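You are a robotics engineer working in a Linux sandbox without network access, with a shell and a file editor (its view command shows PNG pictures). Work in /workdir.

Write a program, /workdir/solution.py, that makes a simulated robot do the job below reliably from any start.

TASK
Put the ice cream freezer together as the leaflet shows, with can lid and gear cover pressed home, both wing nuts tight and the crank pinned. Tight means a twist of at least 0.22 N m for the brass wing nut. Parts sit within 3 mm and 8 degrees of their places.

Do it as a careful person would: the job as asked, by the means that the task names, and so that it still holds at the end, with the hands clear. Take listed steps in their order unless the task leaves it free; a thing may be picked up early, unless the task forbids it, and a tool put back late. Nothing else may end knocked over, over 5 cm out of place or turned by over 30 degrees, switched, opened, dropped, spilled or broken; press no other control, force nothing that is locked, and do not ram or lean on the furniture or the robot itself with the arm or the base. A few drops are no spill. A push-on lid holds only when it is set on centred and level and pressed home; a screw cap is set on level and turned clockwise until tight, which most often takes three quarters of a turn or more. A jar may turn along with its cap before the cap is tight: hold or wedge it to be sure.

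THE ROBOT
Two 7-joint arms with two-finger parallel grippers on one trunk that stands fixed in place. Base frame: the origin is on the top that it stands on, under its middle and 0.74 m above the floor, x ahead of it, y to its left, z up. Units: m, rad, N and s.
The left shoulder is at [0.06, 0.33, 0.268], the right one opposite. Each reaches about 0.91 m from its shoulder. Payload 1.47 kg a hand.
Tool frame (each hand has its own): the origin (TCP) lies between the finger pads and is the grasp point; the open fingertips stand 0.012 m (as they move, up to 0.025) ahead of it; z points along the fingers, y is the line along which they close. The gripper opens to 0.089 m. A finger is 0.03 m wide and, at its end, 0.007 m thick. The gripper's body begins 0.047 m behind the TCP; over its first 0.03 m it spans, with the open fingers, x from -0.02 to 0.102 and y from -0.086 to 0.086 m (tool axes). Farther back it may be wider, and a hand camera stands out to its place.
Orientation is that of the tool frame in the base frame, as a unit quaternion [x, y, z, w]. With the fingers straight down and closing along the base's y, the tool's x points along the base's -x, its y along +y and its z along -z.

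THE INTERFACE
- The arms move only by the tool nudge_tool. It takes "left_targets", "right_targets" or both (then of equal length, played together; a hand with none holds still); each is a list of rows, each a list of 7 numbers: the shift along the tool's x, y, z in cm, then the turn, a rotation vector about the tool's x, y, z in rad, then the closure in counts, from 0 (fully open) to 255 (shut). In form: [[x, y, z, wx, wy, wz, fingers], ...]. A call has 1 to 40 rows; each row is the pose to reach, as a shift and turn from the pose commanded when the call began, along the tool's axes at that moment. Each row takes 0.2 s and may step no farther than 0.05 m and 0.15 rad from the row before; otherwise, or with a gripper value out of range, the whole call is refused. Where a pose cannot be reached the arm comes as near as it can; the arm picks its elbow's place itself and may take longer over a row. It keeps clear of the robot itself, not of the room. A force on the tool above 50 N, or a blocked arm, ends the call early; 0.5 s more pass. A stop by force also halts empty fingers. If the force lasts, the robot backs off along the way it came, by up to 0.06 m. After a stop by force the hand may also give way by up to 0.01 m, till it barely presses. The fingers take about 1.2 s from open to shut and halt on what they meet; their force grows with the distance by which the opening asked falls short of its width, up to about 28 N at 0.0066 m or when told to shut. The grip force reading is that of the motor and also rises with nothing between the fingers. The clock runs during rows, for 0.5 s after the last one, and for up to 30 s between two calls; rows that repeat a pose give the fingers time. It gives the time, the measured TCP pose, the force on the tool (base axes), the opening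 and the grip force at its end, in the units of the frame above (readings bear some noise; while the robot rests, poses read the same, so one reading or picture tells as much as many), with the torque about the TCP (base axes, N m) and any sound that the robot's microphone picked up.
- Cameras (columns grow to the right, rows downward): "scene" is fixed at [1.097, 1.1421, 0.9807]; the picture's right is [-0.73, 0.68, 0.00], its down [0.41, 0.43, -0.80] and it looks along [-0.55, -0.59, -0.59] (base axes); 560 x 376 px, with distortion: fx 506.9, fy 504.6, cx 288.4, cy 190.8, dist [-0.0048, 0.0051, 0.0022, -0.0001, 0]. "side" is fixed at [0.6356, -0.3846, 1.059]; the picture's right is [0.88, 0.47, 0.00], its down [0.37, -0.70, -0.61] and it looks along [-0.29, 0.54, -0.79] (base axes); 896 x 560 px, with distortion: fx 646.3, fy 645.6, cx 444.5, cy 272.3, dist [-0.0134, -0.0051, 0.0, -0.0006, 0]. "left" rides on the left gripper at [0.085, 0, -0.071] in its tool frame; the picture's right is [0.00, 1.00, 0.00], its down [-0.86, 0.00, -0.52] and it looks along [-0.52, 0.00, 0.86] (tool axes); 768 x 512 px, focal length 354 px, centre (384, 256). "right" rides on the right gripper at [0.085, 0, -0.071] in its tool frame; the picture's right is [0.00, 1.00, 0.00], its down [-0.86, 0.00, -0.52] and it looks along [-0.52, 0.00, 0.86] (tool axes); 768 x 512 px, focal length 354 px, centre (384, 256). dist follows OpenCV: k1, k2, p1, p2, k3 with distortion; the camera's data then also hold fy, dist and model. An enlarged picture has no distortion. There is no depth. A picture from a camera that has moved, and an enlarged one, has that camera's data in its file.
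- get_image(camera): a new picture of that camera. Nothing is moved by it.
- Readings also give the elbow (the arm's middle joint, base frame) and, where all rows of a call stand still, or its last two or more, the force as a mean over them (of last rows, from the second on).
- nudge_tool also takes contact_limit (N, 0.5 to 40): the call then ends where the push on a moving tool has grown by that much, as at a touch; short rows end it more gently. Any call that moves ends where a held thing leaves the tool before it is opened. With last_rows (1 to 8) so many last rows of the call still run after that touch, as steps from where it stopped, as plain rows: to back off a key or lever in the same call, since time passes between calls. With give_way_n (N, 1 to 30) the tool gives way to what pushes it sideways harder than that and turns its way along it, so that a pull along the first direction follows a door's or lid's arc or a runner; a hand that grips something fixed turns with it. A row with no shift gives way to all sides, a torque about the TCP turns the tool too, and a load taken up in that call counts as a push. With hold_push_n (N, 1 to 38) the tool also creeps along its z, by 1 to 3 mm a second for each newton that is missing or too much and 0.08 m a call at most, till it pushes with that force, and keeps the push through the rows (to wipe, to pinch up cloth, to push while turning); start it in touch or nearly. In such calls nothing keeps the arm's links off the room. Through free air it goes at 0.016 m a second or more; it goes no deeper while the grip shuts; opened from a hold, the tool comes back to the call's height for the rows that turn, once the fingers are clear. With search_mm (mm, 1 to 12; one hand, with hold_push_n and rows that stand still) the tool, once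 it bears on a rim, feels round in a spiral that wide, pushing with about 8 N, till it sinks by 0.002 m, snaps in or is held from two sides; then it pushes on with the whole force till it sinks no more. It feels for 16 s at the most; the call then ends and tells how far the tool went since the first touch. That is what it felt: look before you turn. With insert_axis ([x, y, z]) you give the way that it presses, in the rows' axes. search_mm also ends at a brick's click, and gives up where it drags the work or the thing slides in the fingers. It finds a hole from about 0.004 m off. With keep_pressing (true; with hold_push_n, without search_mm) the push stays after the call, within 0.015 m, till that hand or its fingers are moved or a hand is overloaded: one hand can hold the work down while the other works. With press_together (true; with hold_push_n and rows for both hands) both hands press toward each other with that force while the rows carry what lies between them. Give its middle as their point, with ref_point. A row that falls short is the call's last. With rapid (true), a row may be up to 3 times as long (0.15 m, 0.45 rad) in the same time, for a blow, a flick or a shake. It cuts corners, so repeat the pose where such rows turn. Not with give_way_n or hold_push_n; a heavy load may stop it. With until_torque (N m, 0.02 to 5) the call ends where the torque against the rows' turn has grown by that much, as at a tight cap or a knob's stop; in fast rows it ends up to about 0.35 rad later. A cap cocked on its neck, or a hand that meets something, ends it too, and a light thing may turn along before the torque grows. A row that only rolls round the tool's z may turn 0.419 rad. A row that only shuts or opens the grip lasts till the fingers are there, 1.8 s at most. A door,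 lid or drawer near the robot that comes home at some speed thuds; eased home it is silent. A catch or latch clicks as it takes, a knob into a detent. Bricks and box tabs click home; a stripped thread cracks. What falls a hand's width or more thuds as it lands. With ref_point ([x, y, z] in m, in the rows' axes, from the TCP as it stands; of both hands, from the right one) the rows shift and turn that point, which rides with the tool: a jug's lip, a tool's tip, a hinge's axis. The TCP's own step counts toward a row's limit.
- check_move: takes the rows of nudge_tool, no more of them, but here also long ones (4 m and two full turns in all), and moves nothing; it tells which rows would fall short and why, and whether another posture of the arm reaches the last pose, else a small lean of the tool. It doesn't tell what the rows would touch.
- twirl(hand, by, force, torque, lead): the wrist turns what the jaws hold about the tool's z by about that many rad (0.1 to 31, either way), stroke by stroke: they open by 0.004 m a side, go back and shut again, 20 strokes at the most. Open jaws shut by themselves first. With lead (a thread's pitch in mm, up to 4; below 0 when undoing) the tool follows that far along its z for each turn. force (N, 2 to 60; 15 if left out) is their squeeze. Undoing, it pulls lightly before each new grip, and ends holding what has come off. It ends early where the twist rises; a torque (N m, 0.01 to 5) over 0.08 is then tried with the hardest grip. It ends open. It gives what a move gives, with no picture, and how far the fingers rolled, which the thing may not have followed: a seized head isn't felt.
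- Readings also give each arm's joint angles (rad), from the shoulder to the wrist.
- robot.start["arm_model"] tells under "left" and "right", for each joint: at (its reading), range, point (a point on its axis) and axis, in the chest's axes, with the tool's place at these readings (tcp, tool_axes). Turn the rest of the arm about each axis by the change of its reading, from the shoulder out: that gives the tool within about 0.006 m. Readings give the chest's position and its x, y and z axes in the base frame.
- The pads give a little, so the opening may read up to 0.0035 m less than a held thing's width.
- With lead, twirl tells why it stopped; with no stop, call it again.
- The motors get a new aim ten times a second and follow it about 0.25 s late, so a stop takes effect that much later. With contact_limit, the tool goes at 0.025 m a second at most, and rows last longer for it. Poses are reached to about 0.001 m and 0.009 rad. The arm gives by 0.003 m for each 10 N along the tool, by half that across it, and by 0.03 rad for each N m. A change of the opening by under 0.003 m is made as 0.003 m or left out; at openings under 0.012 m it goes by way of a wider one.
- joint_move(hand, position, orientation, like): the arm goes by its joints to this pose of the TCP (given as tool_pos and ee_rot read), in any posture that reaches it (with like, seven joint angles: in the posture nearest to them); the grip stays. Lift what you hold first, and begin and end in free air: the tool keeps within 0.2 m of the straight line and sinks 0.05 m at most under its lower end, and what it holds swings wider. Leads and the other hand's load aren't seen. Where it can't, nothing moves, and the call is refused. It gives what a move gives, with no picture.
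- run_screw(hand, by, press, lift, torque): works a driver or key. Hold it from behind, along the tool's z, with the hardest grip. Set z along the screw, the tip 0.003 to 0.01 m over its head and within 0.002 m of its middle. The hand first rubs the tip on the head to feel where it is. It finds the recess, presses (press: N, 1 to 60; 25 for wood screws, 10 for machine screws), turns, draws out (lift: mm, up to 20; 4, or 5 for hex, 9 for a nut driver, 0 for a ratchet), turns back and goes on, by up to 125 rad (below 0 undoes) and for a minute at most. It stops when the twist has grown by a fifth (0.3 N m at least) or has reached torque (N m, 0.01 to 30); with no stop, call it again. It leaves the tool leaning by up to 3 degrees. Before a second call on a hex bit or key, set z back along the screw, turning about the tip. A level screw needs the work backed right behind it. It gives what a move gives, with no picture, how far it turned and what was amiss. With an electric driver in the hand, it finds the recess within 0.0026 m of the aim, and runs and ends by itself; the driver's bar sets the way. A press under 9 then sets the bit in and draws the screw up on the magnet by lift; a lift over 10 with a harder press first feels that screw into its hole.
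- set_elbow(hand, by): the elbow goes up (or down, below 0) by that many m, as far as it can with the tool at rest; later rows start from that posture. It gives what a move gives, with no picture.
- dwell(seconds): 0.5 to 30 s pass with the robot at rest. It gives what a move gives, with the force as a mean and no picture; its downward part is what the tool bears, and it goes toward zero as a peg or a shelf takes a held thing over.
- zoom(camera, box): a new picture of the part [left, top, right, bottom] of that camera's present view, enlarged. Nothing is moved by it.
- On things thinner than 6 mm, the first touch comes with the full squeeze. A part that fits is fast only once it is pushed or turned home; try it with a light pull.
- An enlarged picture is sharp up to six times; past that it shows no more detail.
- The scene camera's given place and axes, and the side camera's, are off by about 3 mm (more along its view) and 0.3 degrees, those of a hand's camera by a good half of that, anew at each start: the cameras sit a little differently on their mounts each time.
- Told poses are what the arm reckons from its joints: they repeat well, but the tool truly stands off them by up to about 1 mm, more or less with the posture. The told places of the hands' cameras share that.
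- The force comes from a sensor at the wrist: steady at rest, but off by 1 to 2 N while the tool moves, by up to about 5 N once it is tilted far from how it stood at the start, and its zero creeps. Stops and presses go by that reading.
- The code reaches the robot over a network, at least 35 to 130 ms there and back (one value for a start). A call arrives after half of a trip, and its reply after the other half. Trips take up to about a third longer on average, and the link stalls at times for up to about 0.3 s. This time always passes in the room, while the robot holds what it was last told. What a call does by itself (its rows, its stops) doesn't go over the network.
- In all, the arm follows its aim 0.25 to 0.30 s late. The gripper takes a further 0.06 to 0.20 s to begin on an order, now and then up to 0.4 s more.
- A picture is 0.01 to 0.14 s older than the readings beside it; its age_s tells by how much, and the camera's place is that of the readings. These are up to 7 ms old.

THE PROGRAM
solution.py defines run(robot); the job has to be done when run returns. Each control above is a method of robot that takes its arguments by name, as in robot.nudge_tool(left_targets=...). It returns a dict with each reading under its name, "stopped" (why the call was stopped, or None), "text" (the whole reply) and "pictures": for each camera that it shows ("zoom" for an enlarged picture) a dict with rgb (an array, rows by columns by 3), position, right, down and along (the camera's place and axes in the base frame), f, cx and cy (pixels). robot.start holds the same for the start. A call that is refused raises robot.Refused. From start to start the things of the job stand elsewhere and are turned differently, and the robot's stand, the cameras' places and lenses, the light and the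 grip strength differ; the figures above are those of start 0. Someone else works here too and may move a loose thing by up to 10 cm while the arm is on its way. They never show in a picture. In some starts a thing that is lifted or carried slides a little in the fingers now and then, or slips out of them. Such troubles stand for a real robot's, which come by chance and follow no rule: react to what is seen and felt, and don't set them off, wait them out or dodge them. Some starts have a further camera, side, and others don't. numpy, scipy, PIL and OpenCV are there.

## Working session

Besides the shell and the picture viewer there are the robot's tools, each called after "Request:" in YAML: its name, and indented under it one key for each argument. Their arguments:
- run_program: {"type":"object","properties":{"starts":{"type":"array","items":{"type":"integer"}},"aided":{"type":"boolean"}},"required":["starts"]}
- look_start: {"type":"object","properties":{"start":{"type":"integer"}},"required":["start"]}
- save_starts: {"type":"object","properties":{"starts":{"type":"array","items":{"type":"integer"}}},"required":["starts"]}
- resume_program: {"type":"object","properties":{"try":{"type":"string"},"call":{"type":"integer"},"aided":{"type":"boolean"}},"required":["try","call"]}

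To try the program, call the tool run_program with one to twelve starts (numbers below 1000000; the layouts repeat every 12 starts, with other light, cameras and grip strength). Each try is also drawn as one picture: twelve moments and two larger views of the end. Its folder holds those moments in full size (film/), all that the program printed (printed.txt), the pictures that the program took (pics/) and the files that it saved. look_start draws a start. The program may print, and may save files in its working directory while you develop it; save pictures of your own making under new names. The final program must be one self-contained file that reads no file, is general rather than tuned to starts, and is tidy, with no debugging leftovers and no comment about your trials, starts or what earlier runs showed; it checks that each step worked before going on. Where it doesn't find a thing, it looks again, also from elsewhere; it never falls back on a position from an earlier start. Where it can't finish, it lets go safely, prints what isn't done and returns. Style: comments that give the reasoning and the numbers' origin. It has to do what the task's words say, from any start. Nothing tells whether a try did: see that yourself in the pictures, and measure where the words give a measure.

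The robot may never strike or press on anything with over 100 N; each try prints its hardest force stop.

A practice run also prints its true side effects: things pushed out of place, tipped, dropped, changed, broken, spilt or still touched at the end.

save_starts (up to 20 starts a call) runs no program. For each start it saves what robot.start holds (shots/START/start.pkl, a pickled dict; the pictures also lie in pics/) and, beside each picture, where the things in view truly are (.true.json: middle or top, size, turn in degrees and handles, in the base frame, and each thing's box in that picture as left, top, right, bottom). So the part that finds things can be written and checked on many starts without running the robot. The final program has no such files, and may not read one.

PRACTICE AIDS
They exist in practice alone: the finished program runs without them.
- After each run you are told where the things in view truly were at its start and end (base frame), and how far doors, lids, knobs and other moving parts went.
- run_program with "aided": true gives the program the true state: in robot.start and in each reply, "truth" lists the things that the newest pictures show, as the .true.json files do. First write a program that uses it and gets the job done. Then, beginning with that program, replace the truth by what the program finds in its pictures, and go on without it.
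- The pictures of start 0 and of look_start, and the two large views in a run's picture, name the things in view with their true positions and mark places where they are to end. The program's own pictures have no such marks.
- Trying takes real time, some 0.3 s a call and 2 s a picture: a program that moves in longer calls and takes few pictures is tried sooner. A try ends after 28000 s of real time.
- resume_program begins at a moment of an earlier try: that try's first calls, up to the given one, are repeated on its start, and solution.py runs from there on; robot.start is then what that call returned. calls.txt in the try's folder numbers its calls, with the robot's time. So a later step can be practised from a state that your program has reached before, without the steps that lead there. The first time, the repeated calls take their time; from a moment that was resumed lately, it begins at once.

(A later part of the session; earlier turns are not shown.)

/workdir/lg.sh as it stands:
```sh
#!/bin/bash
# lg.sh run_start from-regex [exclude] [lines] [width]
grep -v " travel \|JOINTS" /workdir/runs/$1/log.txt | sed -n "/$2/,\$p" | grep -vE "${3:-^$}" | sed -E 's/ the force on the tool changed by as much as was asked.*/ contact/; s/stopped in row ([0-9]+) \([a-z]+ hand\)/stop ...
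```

View /workdir/runs/046_start103/film.png

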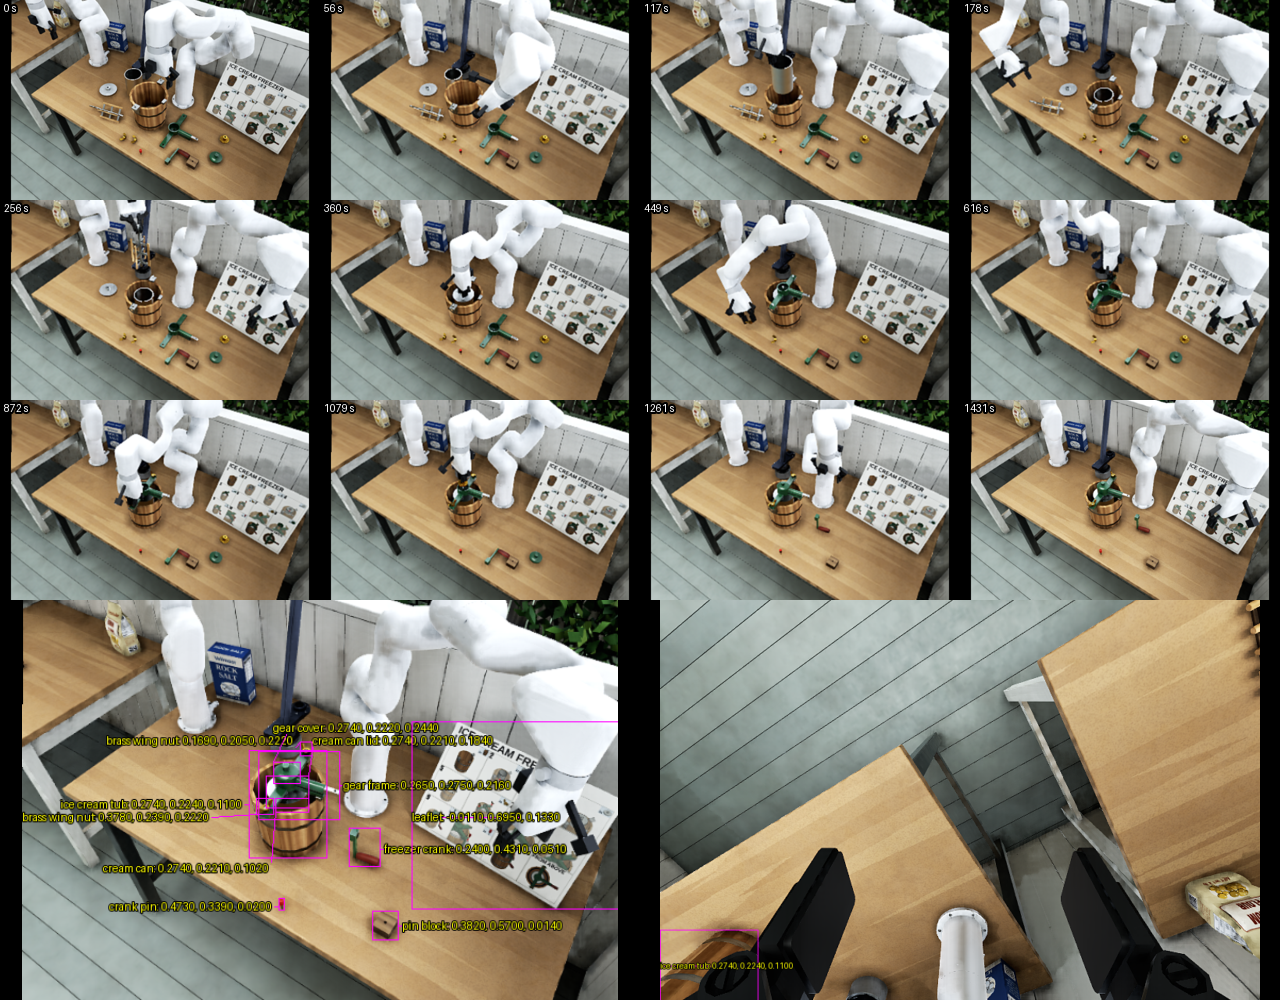

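```bash
cd /workdir && ./lg.sh 046_start105 "INSTALL can" "rate |detect" 150 170 | sed '/INSTALL dasher/q'
```

```text
#### INSTALL can
PLAN can cost 2.2 right grip 1 stop False 3.1s
28 t=66.5 jaws r [458.8 -560.3 455.7] F [0.2 0. -0.5] Mz -0.01 w=25.2 
 fit#3 locate can n=1 q=[0.92] d= [0.65 0.27 0.19] r= [0.06 0. -0.]
33 t=73.9 close_in r [277.9 210.1 192.] F [0. -0.1 0.] Mz 0. w=25.2 
 fit#4 locate can n=1 q=[0.91] d= [-0.28 -0.01 0.51] r= [0.01 0.01 0.]
36 t=77.5 close_in r [277.2 210.3 156.9] F [0. 0. 0.1] Mz 0. w=25.2 cl6 
37 t=79.5 jaws r [277.1 210.1 157.] F [-0.6 -0.6 0.1] Mz 0.03 w=5.2 
38 t=81.0 lift r [276.9 209.9 197.4] F [0.1 0.1 -3.2] Mz -0.01 w=5.2 
PRINT the can is not where it was; trying again
43 t=91.5 jaws r [262.3 200.9 332.8] F [-0.5 -0.1 0.2] Mz -0.05 w=88.4 
 fit#7 examine can n=2 q=[0.76 0.91] d= [0.08 -0.31 -0.25] r= [-0.05 -0.03 -0.06]
 fit#8 examine can n=2 q=[0.76 0.9] d= [0.01 -0.04 -0.1] r= [-0.1 -0.06 -0.03]
PLAN can cost 13.0 right grip 7 stop [173. 181. 48.] 14.7s
53 t=117.9 jaws r [299.9 146.2 222.1] F [-0.1 -0.2 0.2] Mz 0. w=88.4 
 fit#9 locate can n=1 q=[0.57] d= [0. -0.48 -0.04] r= [-0.61 -0.28 -0.42]
 fit#10 locate can n=1 q=[0.62] d= [0.46 -0.31 -1.67] r= [0.73 -3.25 -0.35]
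58 t=124.6 close_in r [308.2 111.5 106.6] F [-0.1 -0.8 -0.1] Mz 0.04 w=88.4 
 fit#11 locate can n=1 q=[0.34] d= [0.21 -0.67 -0.13] r= [-0.7 -0.31 -0.53]
 fit#12 locate can n=1 q=[0.43] d= [0.47 -0.86 -0.79] r= [-1.29 -0.41 -0.12]
PRINT the can is not where it was; trying again
61 t=128.6 recover r [284.8 101. 150.2] F [0.1 -0.2 -0.2] Mz 0.01 w=88.4 cl15 
 fit#13 examine tub n=2 q=[0.56 0.62] d= [0.87 0.1 -0.44] r= [0.11 0.05 0.08]
 fit#14 examine can n=2 q=[0.1 0.06] d= [3.19 -0.1 -0.04] r= [0.17 -0.29 0.]
 fit#15 examine can n=2 q=[0.04 0.1] d= [9.97 -3.23 -4.13] r= [9.14 16.87 0.]
 fit#16 examine can n=2 q=[0.09 0.07] d= [5.53 -1.23 -0.08] r= [0.52 0.31 -0.]
 fit#17 examine can n=2 q=[0.06 0.11] d= [3.56 -0.53 -3.04] r= [26.38 10.3 -0.]
 fit#18 examine can n=2 q=[0.76 0.88] d= [0.16 -0.24 -0.13] r= [-0.32 -0.1 -0.04]
 fit#19 examine can n=2 q=[0.75 0.88] d= [0.09 -0.1 -0.2] r= [-0.2 -0.04 -0.03]
PLAN can cost 15.8 right grip 6 stop [173. 181. 48.] 13.7s
85 t=172.3 jaws r [300.1 145. 222.] F [-0.1 -0.3 0.2] Mz 0.01 w=88.4 
 fit#20 locate can n=1 q=[0.72] d= [-0.3 0.09 -0.22] r= [0.57 0.26 0.16]
90 t=182.8 close_in r [309.2 110.5 106.3] F [-0.2 -0.4 -0.1] Mz 0.03 w=88.4 
 fit#21 locate can n=1 q=[0.72] d= [0.16 0.01 -0.34] r= [-0.09 -0.04 -0.18]
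93 t=186.4 close_in r [324.4 118.5 76.5] F [-0.2 -0.5 0.] Mz 0.03 w=88.4 cl6 
94 t=187.6 jaws r [324.7 119.5 80.8] F [-2. -3.9 9.3] Mz 0.14 w=80.9 
95 t=189.3 jaws r [324.6 119.5 80.7] F [0.1 -0.5 -0.3] Mz 0.03 w=88.4 
PRINT the fingers miss the can; trying again
96 t=191.9 recover r [301.8 107.4 119.9] F [0.1 -0.1 -0.2] Mz 0.02 w=88.4 cl15 
PLAN can cost 16.0 right grip 7 stop [173. 181. 48.] 29.4s
97 t=222.2 jaws r [301.9 107.6 119.9] F [0.2 -0.7 0.] Mz 0.05 w=88.4 
 fit#22 locate can n=1 q=[0.92] d= [-1.07 1.12 0.21] r= [-0.17 -0.08 -0.27]
104 t=231.2 close_in r [285.7 102.4 82.1] F [0. -1.1 -0.2] Mz 0.14 w=88.4 
 fit#23 locate can n=1 q=[0.91] d= [0.23 -0.08 0.52] r= [-0.06 -0.03 -0.01]
107 t=234.8 close_in r [312.7 114.7 64.7] F [0. -1.2 -0.4] Mz 0.14 w=88.4 cl6 
108 t=236.1 jaws r [310.5 114.6 67.2] F [-5. -3.8 5.4] Mz 0.02 w=79.2 
109 t=237.5 jaws r [310.4 114.5 67.2] F [0.2 -1.1 -0.4] Mz 0.14 w=88.7 
PRINT the fingers miss the can; trying again
110 t=240.1 recover r [273.3 96.5 89.6] F [0.1 -1. -0.8] Mz 0.11 w=88.7 cl15 
PLAN can cost 16.2 right grip 6 stop [173. 181. 48.] 29.0s
111 t=269.9 jaws r [273.7 96.6 89.6] F [0.3 -1.1 -0.3] Mz 0.14 w=88.7 
 fit#24 locate can n=1 q=[0.75] d= [4.62 2.26 0.53] r= [0.13 0.07 0.14]
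116 t=277.8 close_in r [291. 104.1 82.6] F [-0.1 -1.1 -0.2] Mz 0.13 w=88.7 
 fit#25 locate can n=1 q=[0.74] d= [0.05 0.31 0.46] r= [0. -0.01 0.15]
119 t=281.4 close_in r [318. 116.5 64.9] F [-0.3 -1. -0.4] Mz 0.1 w=88.7 cl6 
120 t=283.1 jaws r [315.6 115.8 65.7] F [-4.3 -4.8 4.2] Mz 0.05 w=82.1 
121 t=284.8 jaws r [315.9 116.2 66.] F [0. -0.9 -0.5] Mz 0.11 w=88.7 
PRINT the fingers miss the can; trying again
122 t=287.5 recover r [277.1 97.8 90.9] F [-0.2 -0.9 -0.3] Mz 0.09 w=88.7 cl15 
PLAN can cost 23.1 right grip 6 stop [173. 181. 48.] 29.0s
123 t=317.3 jaws r [277.3 97.9 90.8] F [0. -0.9 -0.4] Mz 0.1 w=88.7 
 fit#26 locate can n=1 q=[0.74] d= [0.3 0.2 0.57] r= [0.04 0.03 -0.13]
127 t=321.2 close_in r [289.4 104.6 82.3] F [0. -0.6 -0.5] Mz 0.07 w=88.7 
 fit#27 locate can n=1 q=[0.71] d= [0.05 0.25 0.33] r= [-0.02 -0.02 0.05]
130 t=324.9 close_in r [317.5 116.8 64.5] F [0. -0.7 -0.5] Mz 0.08 w=88.7 cl6 
131 t=326.3 jaws r [315.6 116.8 65.6] F [-3.6 -4.8 4.6] Mz 0.03 w=82.4 
132 t=327.9 jaws r [315.8 116.6 65.4] F [-0.1 -0.7 -0.4] Mz 0.07 w=88.7 
PRINT the fingers miss the can; trying again
133 t=331.3 recover r [276. 99. 91.1] F [0.1 -0.9 -0.6] Mz 0.1 w=88.7 cl15 
PLAN can cost 22.9 right grip 7 stop [173. 181. 48.] 30.0s
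134 t=362.1 jaws r [276. 98.9 91.] F [-0.4 -1. -0.6] Mz 0.1 w=88.7 
 fit#28 locate can n=1 q=[0.72] d= [1.37 0.95 0.07] r= [-0.62 -0.28 -0.4]
139 t=368.5 close_in r [314.7 116.5 107.2] F [0.4 -1.2 -0.7] Mz 0.07 w=88.7 
 fit#29 locate can n=1 q=[0.81] d= [-0.97 0.01 -0.07] r= [0.4 0.2 0.46]
142 t=372.2 close_in r [329. 123.1 77.2] F [-0.3 -0.6 -0.4] Mz 0.04 w=88.7 cl6 
143 t=374.3 jaws r [328.8 123.4 78.1] F [-0.9 -1.6 2.9] Mz 0.01 w=83.5 
144 t=375.8 lift r [322. 124.1 109.8] F [-11.5 -10.7 20.4] Mz -0.38 w=11.3 stop4: the held thing left the tool; the commanded pose is now the measured one
PRINT the can is not where it was; trying again
146 t=378.6 recover r [316.1 119.2 117.9] F [-0.5 -0.5 -0.5] Mz 0.02 w=0.0 cl15 stop3: the held thing left the tool; the commanded pose is now the measured one
149 t=384.4 jaws r [545.7 141.7 348.7] F [-0.5 -0.3 0.1] Mz -0.03 w=88.7 
 fit#30 examine tub n=2 q=[0.18 0.17] d= [6.37 -0.72 -0.18] r= [-0.13 0.13 -7.1]
 fit#31 examine tub n=2 q=[0.15 0.18] d= [5.23 -0.92 -2.04] r= [0.01 0.31 -7.69]
 fit#32 examine tub n=2 q=[0.64 0.67] d= [0.2 0.3 -0.16] r= [0.12 -0.16 -0.05]
 fit#33 examine can n=2 q=[0.06 0.09] d= [-1.27 -1.7 -0.09] r= [-0.42 -0.3 0.]
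 fit#34 examine can n=2 q=[0.11 0.08] d= [0.08 -3.1 -3.32] r= [24.07 -0.47 0.]
 fit#35 examine can n=2 q=[0.17 0.13] d= [1.04 -0.34 -0.06] r= [-0.16 0.19 0.]
 fit#36 examine can n=2 q=[0.09 0.07] d= [-1.67 -3.78 -2.9] r= [26.79 -0.08 -0.]
 fit#37 examine can n=2 q=[0.64 0.91] d= [-0.54 -0.06 0.82] r= [-0.15 0.09 0.25]
 fit#38 examine can n=2 q=[0.64 0.9] d= [-0.1 0.03 0.59] r= [0. 0.17 0.06]
PLAN can cost 22.2 right grip 7 stop [193. 181. 48.] 25.3s
181 t=446.6 jaws r [316.6 159.5 222.] F [-0.3 -0.2 0.4] Mz 0.01 w=88.7 
 fit#39 locate can n=1 q=[0.76] d= [-0.07 -0.17 -0.29] r= [-0.49 -0.22 -0.53]
186 t=453.0 close_in r [323.7 123.7 106.5] F [-0.4 -0.6 -0.1] Mz 0.02 w=88.7 
 fit#40 locate can n=1 q=[0.56] d= [0.24 -0.86 -0.06] r= [-0.68 -0.29 -1.06]
 fit#41 locate can n=1 q=[0.52] d= [0.61 -0.86 -0.94] r= [-1.49 -0.16 -0.07]
189 t=456.7 close_in r [339.8 130.1 77.8] F [-0.8 -0.8 0.] Mz 0.04 w=88.7 cl6 
190 t=457.9 jaws r [338.8 131.2 80.5] F [-2.3 -2.2 5.3] Mz 0.11 w=82.1 
191 t=460.4 jaws r [337.6 131.1 82.6] F [-0.4 -0.6 -0.2] Mz 0.03 w=88.7 
PRINT the fingers miss the can; trying again
192 t=463.0 recover r [316.2 121.4 120.2] F [-0.7 -0.6 -0.1] Mz 0.02 w=88.7 cl15 
PLAN can cost 22.2 right grip 7 stop [193. 181. 48.] 24.5s
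193 t=488.2 jaws r [316.1 121.5 120.2] F [-0.5 -0.8 0.] Mz 0.04 w=88.7 
 fit#42 locate can n=1 q=[0.42] d= [-1.4 1.92 0.04] r= [0.05 0.02 -0.6]
 fit#43 locate can n=1 q=[0.88] d= [-0.32 4.01 -1.9] r= [0.39 2.53 0.83]
198 t=493.6 close_in r [300.9 116.1 82.] F [-0.4 -1.3 0.] Mz 0.13 w=88.7 
 fit#44 locate can n=1 q=[0.89] d= [0.57 -0.15 0.34] r= [-0.05 -0.01 0.04]
201 t=497.2 close_in r [329.4 128.1 64.4] F [-0.7 -1.2 -0.1] Mz 0.11 w=88.7 cl6 
202 t=498.9 jaws r [327. 128. 66.] F [-4.9 -5.6 3.7] Mz 0.07 w=82.4 
203 t=500.6 jaws r [326.7 128.4 66.3] F [-0.7 -1. -0.4] Mz 0.08 w=88.7 
PRINT the fingers miss the can; trying again
204 t=503.2 recover r [289.5 111.3 90.] F [-0.8 -1.4 0.1] Mz 0.12 w=88.7 cl15 
PLAN can cost 26.2 right grip 6 stop [193. 181. 48.] 25.3s
205 t=529.4 jaws r [290. 111.3 89.9] F [-0.7 -1.1 -0.2] Mz 0.09 w=88.7 
 fit#45 locate can n=1 q=[0.68] d= [1.1 0.59 0.54] r= [0.15 0.07 0.06]
211 t=537.9 close_in r [325.1 126.3 107.1] F [-0.9 -1.3 -0.1] Mz 0.06 w=88.7 
 fit#46 locate can n=1 q=[0.76] d= [0.07 0.02 0.6] r= [-0.06 -0.04 -0.11]
214 t=541.5 close_in r [341.5 134. 77.5] F [-0.8 -0.7 0.1] Mz 0.03 w=88.7 cl6 
215 t=543.2 jaws r [340.9 133.8 77.6] F [-1.5 -1.4 1.1] Mz 0.03 w=84.1 
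216 t=544.7 lift r [336.9 134.1 109.4] F [-6.6 -5.9 16.5] Mz -0.1 w=25.2 stop3: the held thing left the tool; the commanded pose is now the measured one
PRINT the can is not where it was; trying again
218 t=547.5 recover r [329.5 129.6 116.2] F [-0.9 -0.8 -0.2] Mz 0.03 w=0.0 cl15 stop2: the held thing left the tool; the commanded pose is now the measured one
220 t=552.7 jaws r [384.2 227.7 338.1] F [-0.6 -1.1 -0.3] Mz 0.09 w=88.7 
 fit#47 examine tub n=2 q=[0.18 0.16] d= [7.08 -0.42 -0.18] r= [0.07 0.22 -6.85]
 fit#48 examine tub n=2 q=[0.19 0.16] d= [6.13 -0.53 -1.28] r= [0.15 0.4 -7.2]
 fit#49 examine tub n=2 q=[0.67 0.67] d= [0.17 -0.05 -0.22] r= [0.17 -0.01 -0.14]
 fit#50 examine can n=2 q=[0.09 0.07] d= [1.74 -1.95 -0.04] r= [-0.02 -0.14 0.]
 fit#51 examine can n=2 q=[0.08 0.11] d= [0.39 -2.18 -1.75] r= [22.32 8.4 -0.]
 fit#52 examine can n=2 q=[0.14 0.16] d= [0.46 -0.91 -0.01] r= [0.18 -0.34 0.]
 fit#53 examine can n=2 q=[0.05 0.1] d= [-1.82 -2.93 -3.27] r= [23.69 9.16 -0.]
 fit#54 examine can n=2 q=[0.31 0.91] d= [-0.37 -0.13 0.62] r= [-0.3 -0.24 0.1]
 fit#55 examine can n=2 q=[0.32 0.9] d= [-0.23 0.3 0.48] r= [-0.17 -0.18 -0.05]
PLAN can cost 13.1 right grip 6 stop [193. 201. 48.] 11.1s
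252 t=598.9 jaws r [296.8 136.4 211.3] F [-1.2 -1.1 0.] Mz -0.02 w=88.7 
 fit#56 locate can n=1 q=[0.75] d= [-0.33 -0.71 0.31] r= [0.34 0.16 -0.09]
256 t=604.2 close_in r [314.9 124.1 82.5] F [-1. -1.4 -0.1] Mz 0.12 w=88.7 
 fit#57 locate can n=1 q=[0.77] d= [-0.09 0.25 0.52] r= [0.07 0.03 0.17]
259 t=607.9 close_in r [342.5 135.9 65.1] F [-0.8 -1.4 -0.3] Mz 0.12 w=88.7 cl6 
260 t=609.0 jaws r [341.4 135.7 65.5] F [-3.1 -2.1 0.6] Mz 0.09 w=82.9 
261 t=610.2 jaws r [342.3 136.2 64.7] F [-0.7 -1.3 -0.3] Mz 0.11 w=88.7 
PRINT the fingers miss the can; trying again
262 t=612.9 recover r [302.8 118.9 89.4] F [-0.5 -1.6 -0.1] Mz 0.16 w=88.7 cl15 
PLAN can cost 16.3 right grip 6 stop [193. 201. 48.] 26.2s
263 t=639.9 jaws r [302.8 118.8 89.4] F [-0.4 -1.4 -0.3] Mz 0.15 w=88.7 
 fit#58 locate can n=1 q=[0.71] d= [2.04 0.98 0.25] r= [0.07 0.03 -0.1]
269 t=651.0 close_in r [339.7 134.9 107.2] F [-0.7 -1. 0.] Mz 0.05 w=88.7 
 fit#59 locate can n=1 q=[0.73] d= [0.03 -0.14 0.15] r= [-0.05 -0.02 -0.05]
272 t=654.7 close_in r [355.7 142.1 76.7] F [-0.6 -1. -0.2] Mz 0.05 w=88.7 cl6 
273 t=656.4 jaws r [354.5 141.9 78.6] F [-4.3 -4. 5.6] Mz 0.03 w=83.2 
274 t=658.5 lift r [354.5 141.1 115.6] F [-0.9 -0.7 0.3] Mz 0.03 w=0.0 stop5: the held thing left the tool; the commanded pose is now the measured one
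PRINT the can is not where it was; trying again
```

```bash
cd /workdir && ./lg.sh 046_start105 "INSTALL pin" "rate " 70 190; grep -n "crank" src/b_shapes.py; sed -n 1,55p src/b_shapes.py
```

```text
#### INSTALL pin
PLAN pin cost 3.8 left grip 0 stop False 5.1s
1315 t=2446.2 jaws l [597.2 303.4 288.4] F [-1.2 1.6 -0.4] Mz 0.16 w=29.6 
 fit#399 locate pin n=1 q=[0.] d= [7.47 5.65 -0.07] r= [-0. 0.02 0.]
 fit#400 locate pin n=1 q=[0.] d= [6.41 3.54 -0.92] r= [-6.72 3.35 -0.]
PRINT the pin is not where it was; trying again
1320 t=2453.2 jaws l [644.6 420. 273.] F [-0.8 0.8 -0.7] Mz -0.12 w=88.4 
 detect pin 2 (0,) [array([725., 472., 20.])] 0.3s
 detect pin 2 [] 1.3s
 fit#401 examine pin n=2 q=[0.29 0.12] d= [9.31 9.37 -0.17] r= [-0.17 0.19 -0.]
 fit#402 examine pin n=2 q=[0.15 0.33] d= [8.13 0.96 -2.85] r= [-4.41 20.76 -0.]
 detect pin 3 (0,) [array([726., 472., 20.])] 0.4s
 detect pin 2 [] 1.2s
 fit#403 examine pin n=2 q=[0.27 0.13] d= [8.82 9.25 -0.16] r= [-0.08 0.16 -0.]
 fit#404 examine pin n=2 q=[0.17 0.28] d= [7.83 1.09 -2.07] r= [-4.39 22. -0.]
 detect pin 3 (0,) [] 0.5s
 detect pin 3 (0,) [] 0.5s
1357 t=2493.1 jaws r [361.5 -182.5 446.5] F [-0.1 -1.6 0.9] Mz 0.08 w=88.4 
 detect pin 13 {'doubt': 0.7} [] 1.4s
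PRINT the pin is not to be seen; trying again
 detect pin 2 (0,) [array([725., 470., 20.])] 0.3s
 detect pin 2 [] 1.3s
 fit#405 examine pin n=2 q=[0.35 0.06] d= [9.57 10.53 -0.1] r= [-0.14 0.15 -0.]
 fit#406 examine pin n=2 q=[0.15 0.41] d= [8.43 1.58 -3.91] r= [-7.28 18.06 0.]
 detect pin 3 (0,) [array([726., 466., 20.])] 0.4s
 detect pin 2 [] 1.4s
 fit#407 examine pin n=2 q=[0.1 0.08] d= [4.94 1.28 -0.07] r= [-0.03 0.03 0.]
 fit#408 examine pin n=2 q=[0.17 0.31] d= [7.18 5.47 -3.77] r= [-5.7 18.87 -0.]
 detect pin 3 (0,) [] 0.5s
 detect pin 3 (0,) [] 0.4s
 detect pin 13 {'doubt': 0.7} [] 1.4s
PRINT the pin is not to be seen; trying again
 detect pin 2 (0,) [array([725., 470., 20.])] 0.3s
 detect pin 2 [] 1.3s
 fit#409 examine pin n=2 q=[0.17 0.19] d= [10.25 6.51 -0.3] r= [0.02 0.1 0.]
 fit#410 examine pin n=2 q=[0.17 0.22] d= [8.61 2.53 -3.33] r= [-8.29 21.63 -0.]
 detect pin 3 (0,) [array([725., 470., 20.])] 0.4s
 detect pin 2 [] 1.4s
 fit#411 examine pin n=2 q=[0.29 0.05] d= [10.09 10.41 -0.13] r= [-0.07 0.16 -0.]
 fit#412 examine pin n=2 q=[0.16 0.32] d= [8.82 2.25 -2.04] r= [-5.99 20.54 -0.]
 detect pin 3 (0,) [] 0.4s
 detect pin 3 (0,) [] 0.4s
 detect pin 13 {'doubt': 0.7} [] 1.4s
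PRINT the pin is not to be seen; trying again
PRINT the pin cannot be fitted; not fitted: pin
24:# the studs and y toward the crank; the crank has its origin in the middle of its hub.
47:    'crank': Shape(('green', along_y(ring(6.3 * ROOT2, 11.75 * ROOT2, -8.85, 8.85, 4))),


# ---------------------------------------------------------------------------
# The parts. All sizes are in mm and were measured in close-up pictures.
# ---------------------------------------------------------------------------

def ring(inner, outer, z0, z1, sides=40):
    return lathe([(inner, z0), (outer, z0), (outer, z1), (inner, z1)], sides)


def along_y(faces, z=0):
    return put(faces, z=z, about=EX, by=-90)


def around(count, *pieces):
    """The pieces repeated evenly round z."""
    return [(colour, put(faces, by=360 * k / count)) for k in range(count) for colour, faces in pieces]


ROOT2 = math.sqrt(2)                # a lathe with four sides makes a square from its half diagonal
WING = put(prism([(8, 2.3), (17.9, 7.2), (23.9, 17.1), (21, 24), (14.2, 23), (8, 10.5)], -1.9, 1.9), about=EX, by=90)

# Upright parts have their origin in the middle of their foot. Tub and frame have x along
# the studs and y toward the crank; the crank has its origin in the middle of its hub.
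PAD = box(-13.8, 13.8, 80.2, 95.6, 190, 200)
SHAPES = {
    'tub': Shape(('wood', lathe([(0, 0), (82.2, 0), (95, 190), (84.3, 190), (73.6, 13), (0, 13)], 16)), ('steel', PAD),
                 *around(2, ('steel', box(86.1, 117.8, -13.7, 13.7, 191, 200)),
                         ('steel', put(lathe([(0, 200), (3.85, 200), (3.85, 217.3), (3.05, 219.4), (0, 219.4)], 20), 106))),
                 spacing=4 * MM),
    'can': Shape(('steel', lathe([(0, 0), (48.1, 0), (48.1, 155), (44.7, 155), (44.7, 3), (0, 3)], 48)), spacing=4 * MM),
    'dasher': Shape(('steel', lathe([(0, 0), (2.8, 0), (4.3, 2.4), (4.3, 203.6), (2.8, 206), (0, 206)], 16)),
                    *around(4, ('wood', box(33.4, 43, -1.7, 1.7, 15.3, 131.4)),
                            *(('steel', box(3, 34, -1.2, 1.2, z - 5.3, z + 5.3)) for z in (24.6, 72.8, 121.1)))),
    'lid': Shape(('steel', lathe([(5, 0), (52.2, 0), (52.2, 12), (14, 12), (14, 28), (5, 28)], 48))),
    'frame': Shape(('green', lathe([(5, 0), (30.1, 0), (30.1, 32), (27, 32), (27, 9.7), (5, 9.7)])),
                   ('green', along_y(rod(10.9, 28, 100), 20.3)), ('green', box(-12, 12, 27.5, 100, 0, 9.7)),
                   ('steel', along_y(lathe([(0, 100), (6 * ROOT2, 100), (6 * ROOT2, 132.4), (4 * ROOT2, 136.2),
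                                            (0, 136.2)], 4), 20.3)),
                   ('dark', put(rod(3.15, 14.25, 26.35, 16), y=126.6)),
                   *around(2, ('green', box(27.5, 119, -12.9, 12.9, 0, 9.7)),
                           ('dark', put(rod(4.6, -.05, 9.75, 20), 106)))),
    'nut': Shape(('brass', ring(4.9, 9.05, 0, 11.1, 24)), *around(2, ('brass', WING)), spacing=2 * MM),
    'gear': Shape(('brass', lathe([(4.8, 0), (22.6, 0), (22.6, 6), (10, 6), (10, 26), (4.8, 26)], 32))),
    'cover': Shape(('green', lathe([(0, 0), (26, 0), (26, 6), (30.1, 6), (30.1, 13.8), (8.3, 17.6), (8.3, 33.2),
                                    (6.6, 35), (0, 35)]))),
    'crank': Shape(('green', along_y(ring(6.3 * ROOT2, 11.75 * ROOT2, -8.85, 8.85, 4))),
                   ('green', box(-6.3, 6.3, -.85, 5.75, -87.9, -11.4)),
                   ('red', along_y(lathe([(0, 6), (6.8, 6), (9.85, 14.6), (11.7, 51), (9.7, 68.2),
                                          (0, 68.2)], 24), -80.2))),
    'pin': Shape(('steel', rod(2.5, 0, 22.7, 16)), ('red', rod(6.1, 22.7, 39.7)), spacing=2 * MM),
    'block': Shape(('wood', box(-22, 22, -22, 22, 0, 28))),
    'leaflet': Shape(('steel', put(prism([(0, 0), (-140, 265), (-193, 0)], -210, 210), about=EX, by=90)), spacing=8 * MM),
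}
SHAPES['nut 1'] = SHAPES['nut 2'] = SHAPES['nut']
```

View /workdir/runs/046_start105/film.png

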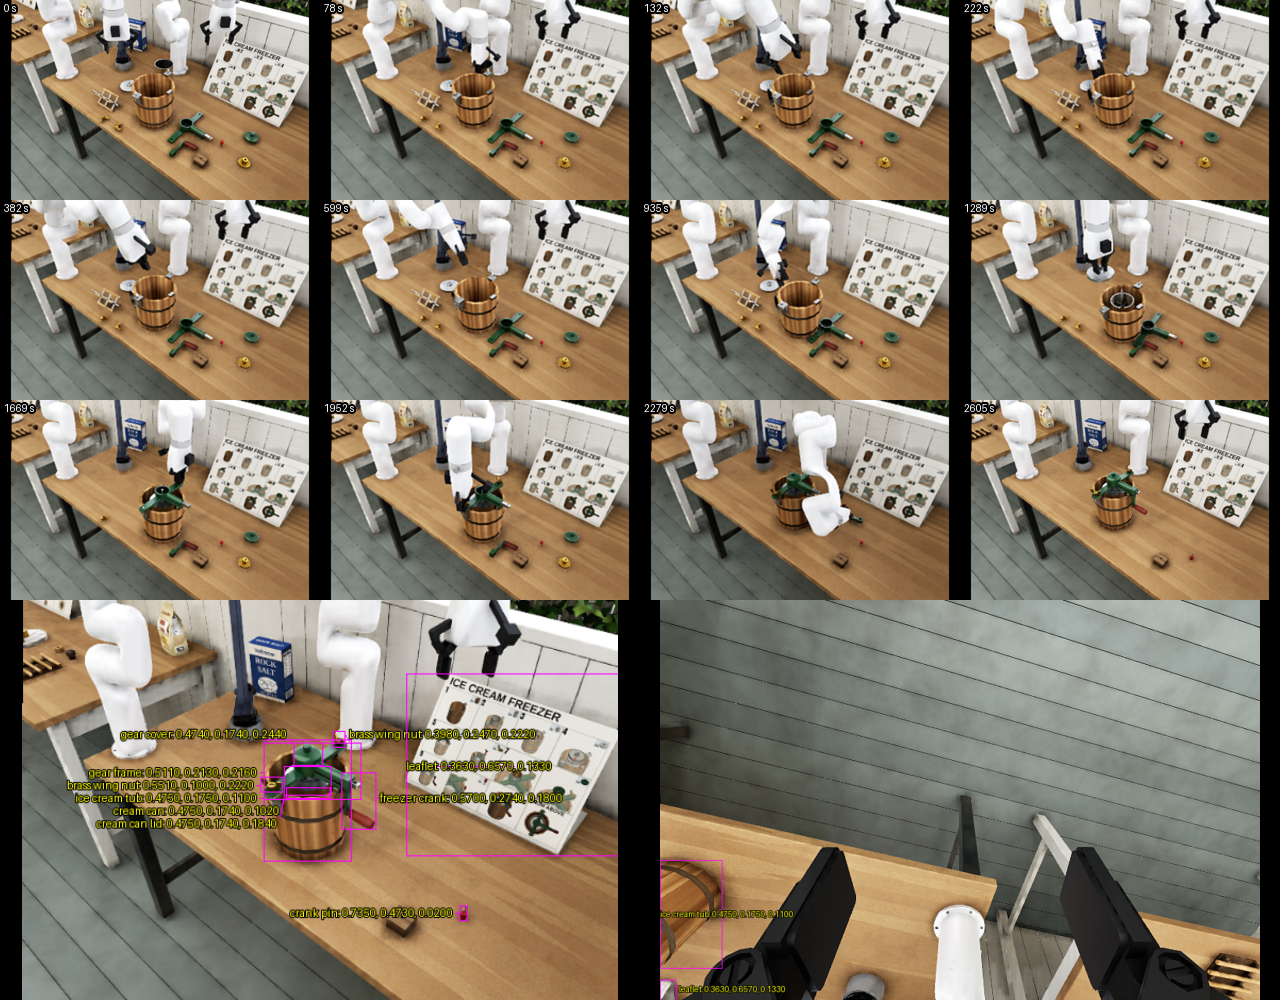

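```bash
cd /workdir && ls runs/046_start105 | grep -E "f(399|40[0-4])|det13" ; ls runs/046_start105/pics | tail -n 60 | grep png | head -40; grep -n "^131[0-9]\|^132[0-9]" runs/046_start105/calls.txt | cut -c1-140
```

```text
det1323_pin.pkl
det1329_pin.pkl
det1331_pin.pkl
det1337_pin.pkl
det1339_pin.pkl
det1341_pin.pkl
det1362_pin.pkl
det1368_pin.pkl
det1374_pin.pkl
det1376_pin.pkl
det1382_pin.pkl
det1384_pin.pkl
det1386_pin.pkl
f399.pkl
f399_pin.jpg
f400.pkl
f400_pin.jpg
f401.pkl
f401_pin.jpg
f402.pkl
f402_pin.jpg
f403.pkl
f403_pin.jpg
f404.pkl
f404_pin.jpg
817_zoom.png
824_zoom.png
830_zoom.png
833_zoom.png
837_zoom.png
845_zoom.png
848_zoom.png
851_zoom.png
854_zoom.png
860_zoom.png
867_zoom.png
874_zoom.png
881_zoom.png
888_zoom.png
895_zoom.png
903_zoom.png
910_zoom.png
918_zoom.png
926_zoom.png
934_zoom.png
943_zoom.png
959_zoom.png
962_zoom.png
968_zoom.png
971_zoom.png
975_zoom.png
981_zoom.png
988_zoom.png
996_zoom.png
999_zoom.png
1310:1310 2435.7 s nudge_tool
1311:1311 2437.1 s nudge_tool
1312:1312 2438.9 s nudge_tool
1313:1313 2440.0 s dwell
1314:1314 2440.1 s zoom
1315:1315 2446.2 s nudge_tool
1316:1316 2448.5 s joint_move
1317:1317 2449.6 s dwell
1318:1318 2449.7 s zoom
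1319:1319 2451.6 s joint_move
1320:1320 2453.2 s nudge_tool
1321:1321 2453.3 s get_image
1322:1322 2455.4 s joint_move
1323:1323 2455.5 s get_image
1324:1324 2458.1 s joint_move
1325:1325 2459.1 s dwell
1326:1326 2459.2 s zoom
1327:1327 2460.8 s joint_move
1328:1328 2461.9 s dwell
1329:1329 2462.0 s zoom
```

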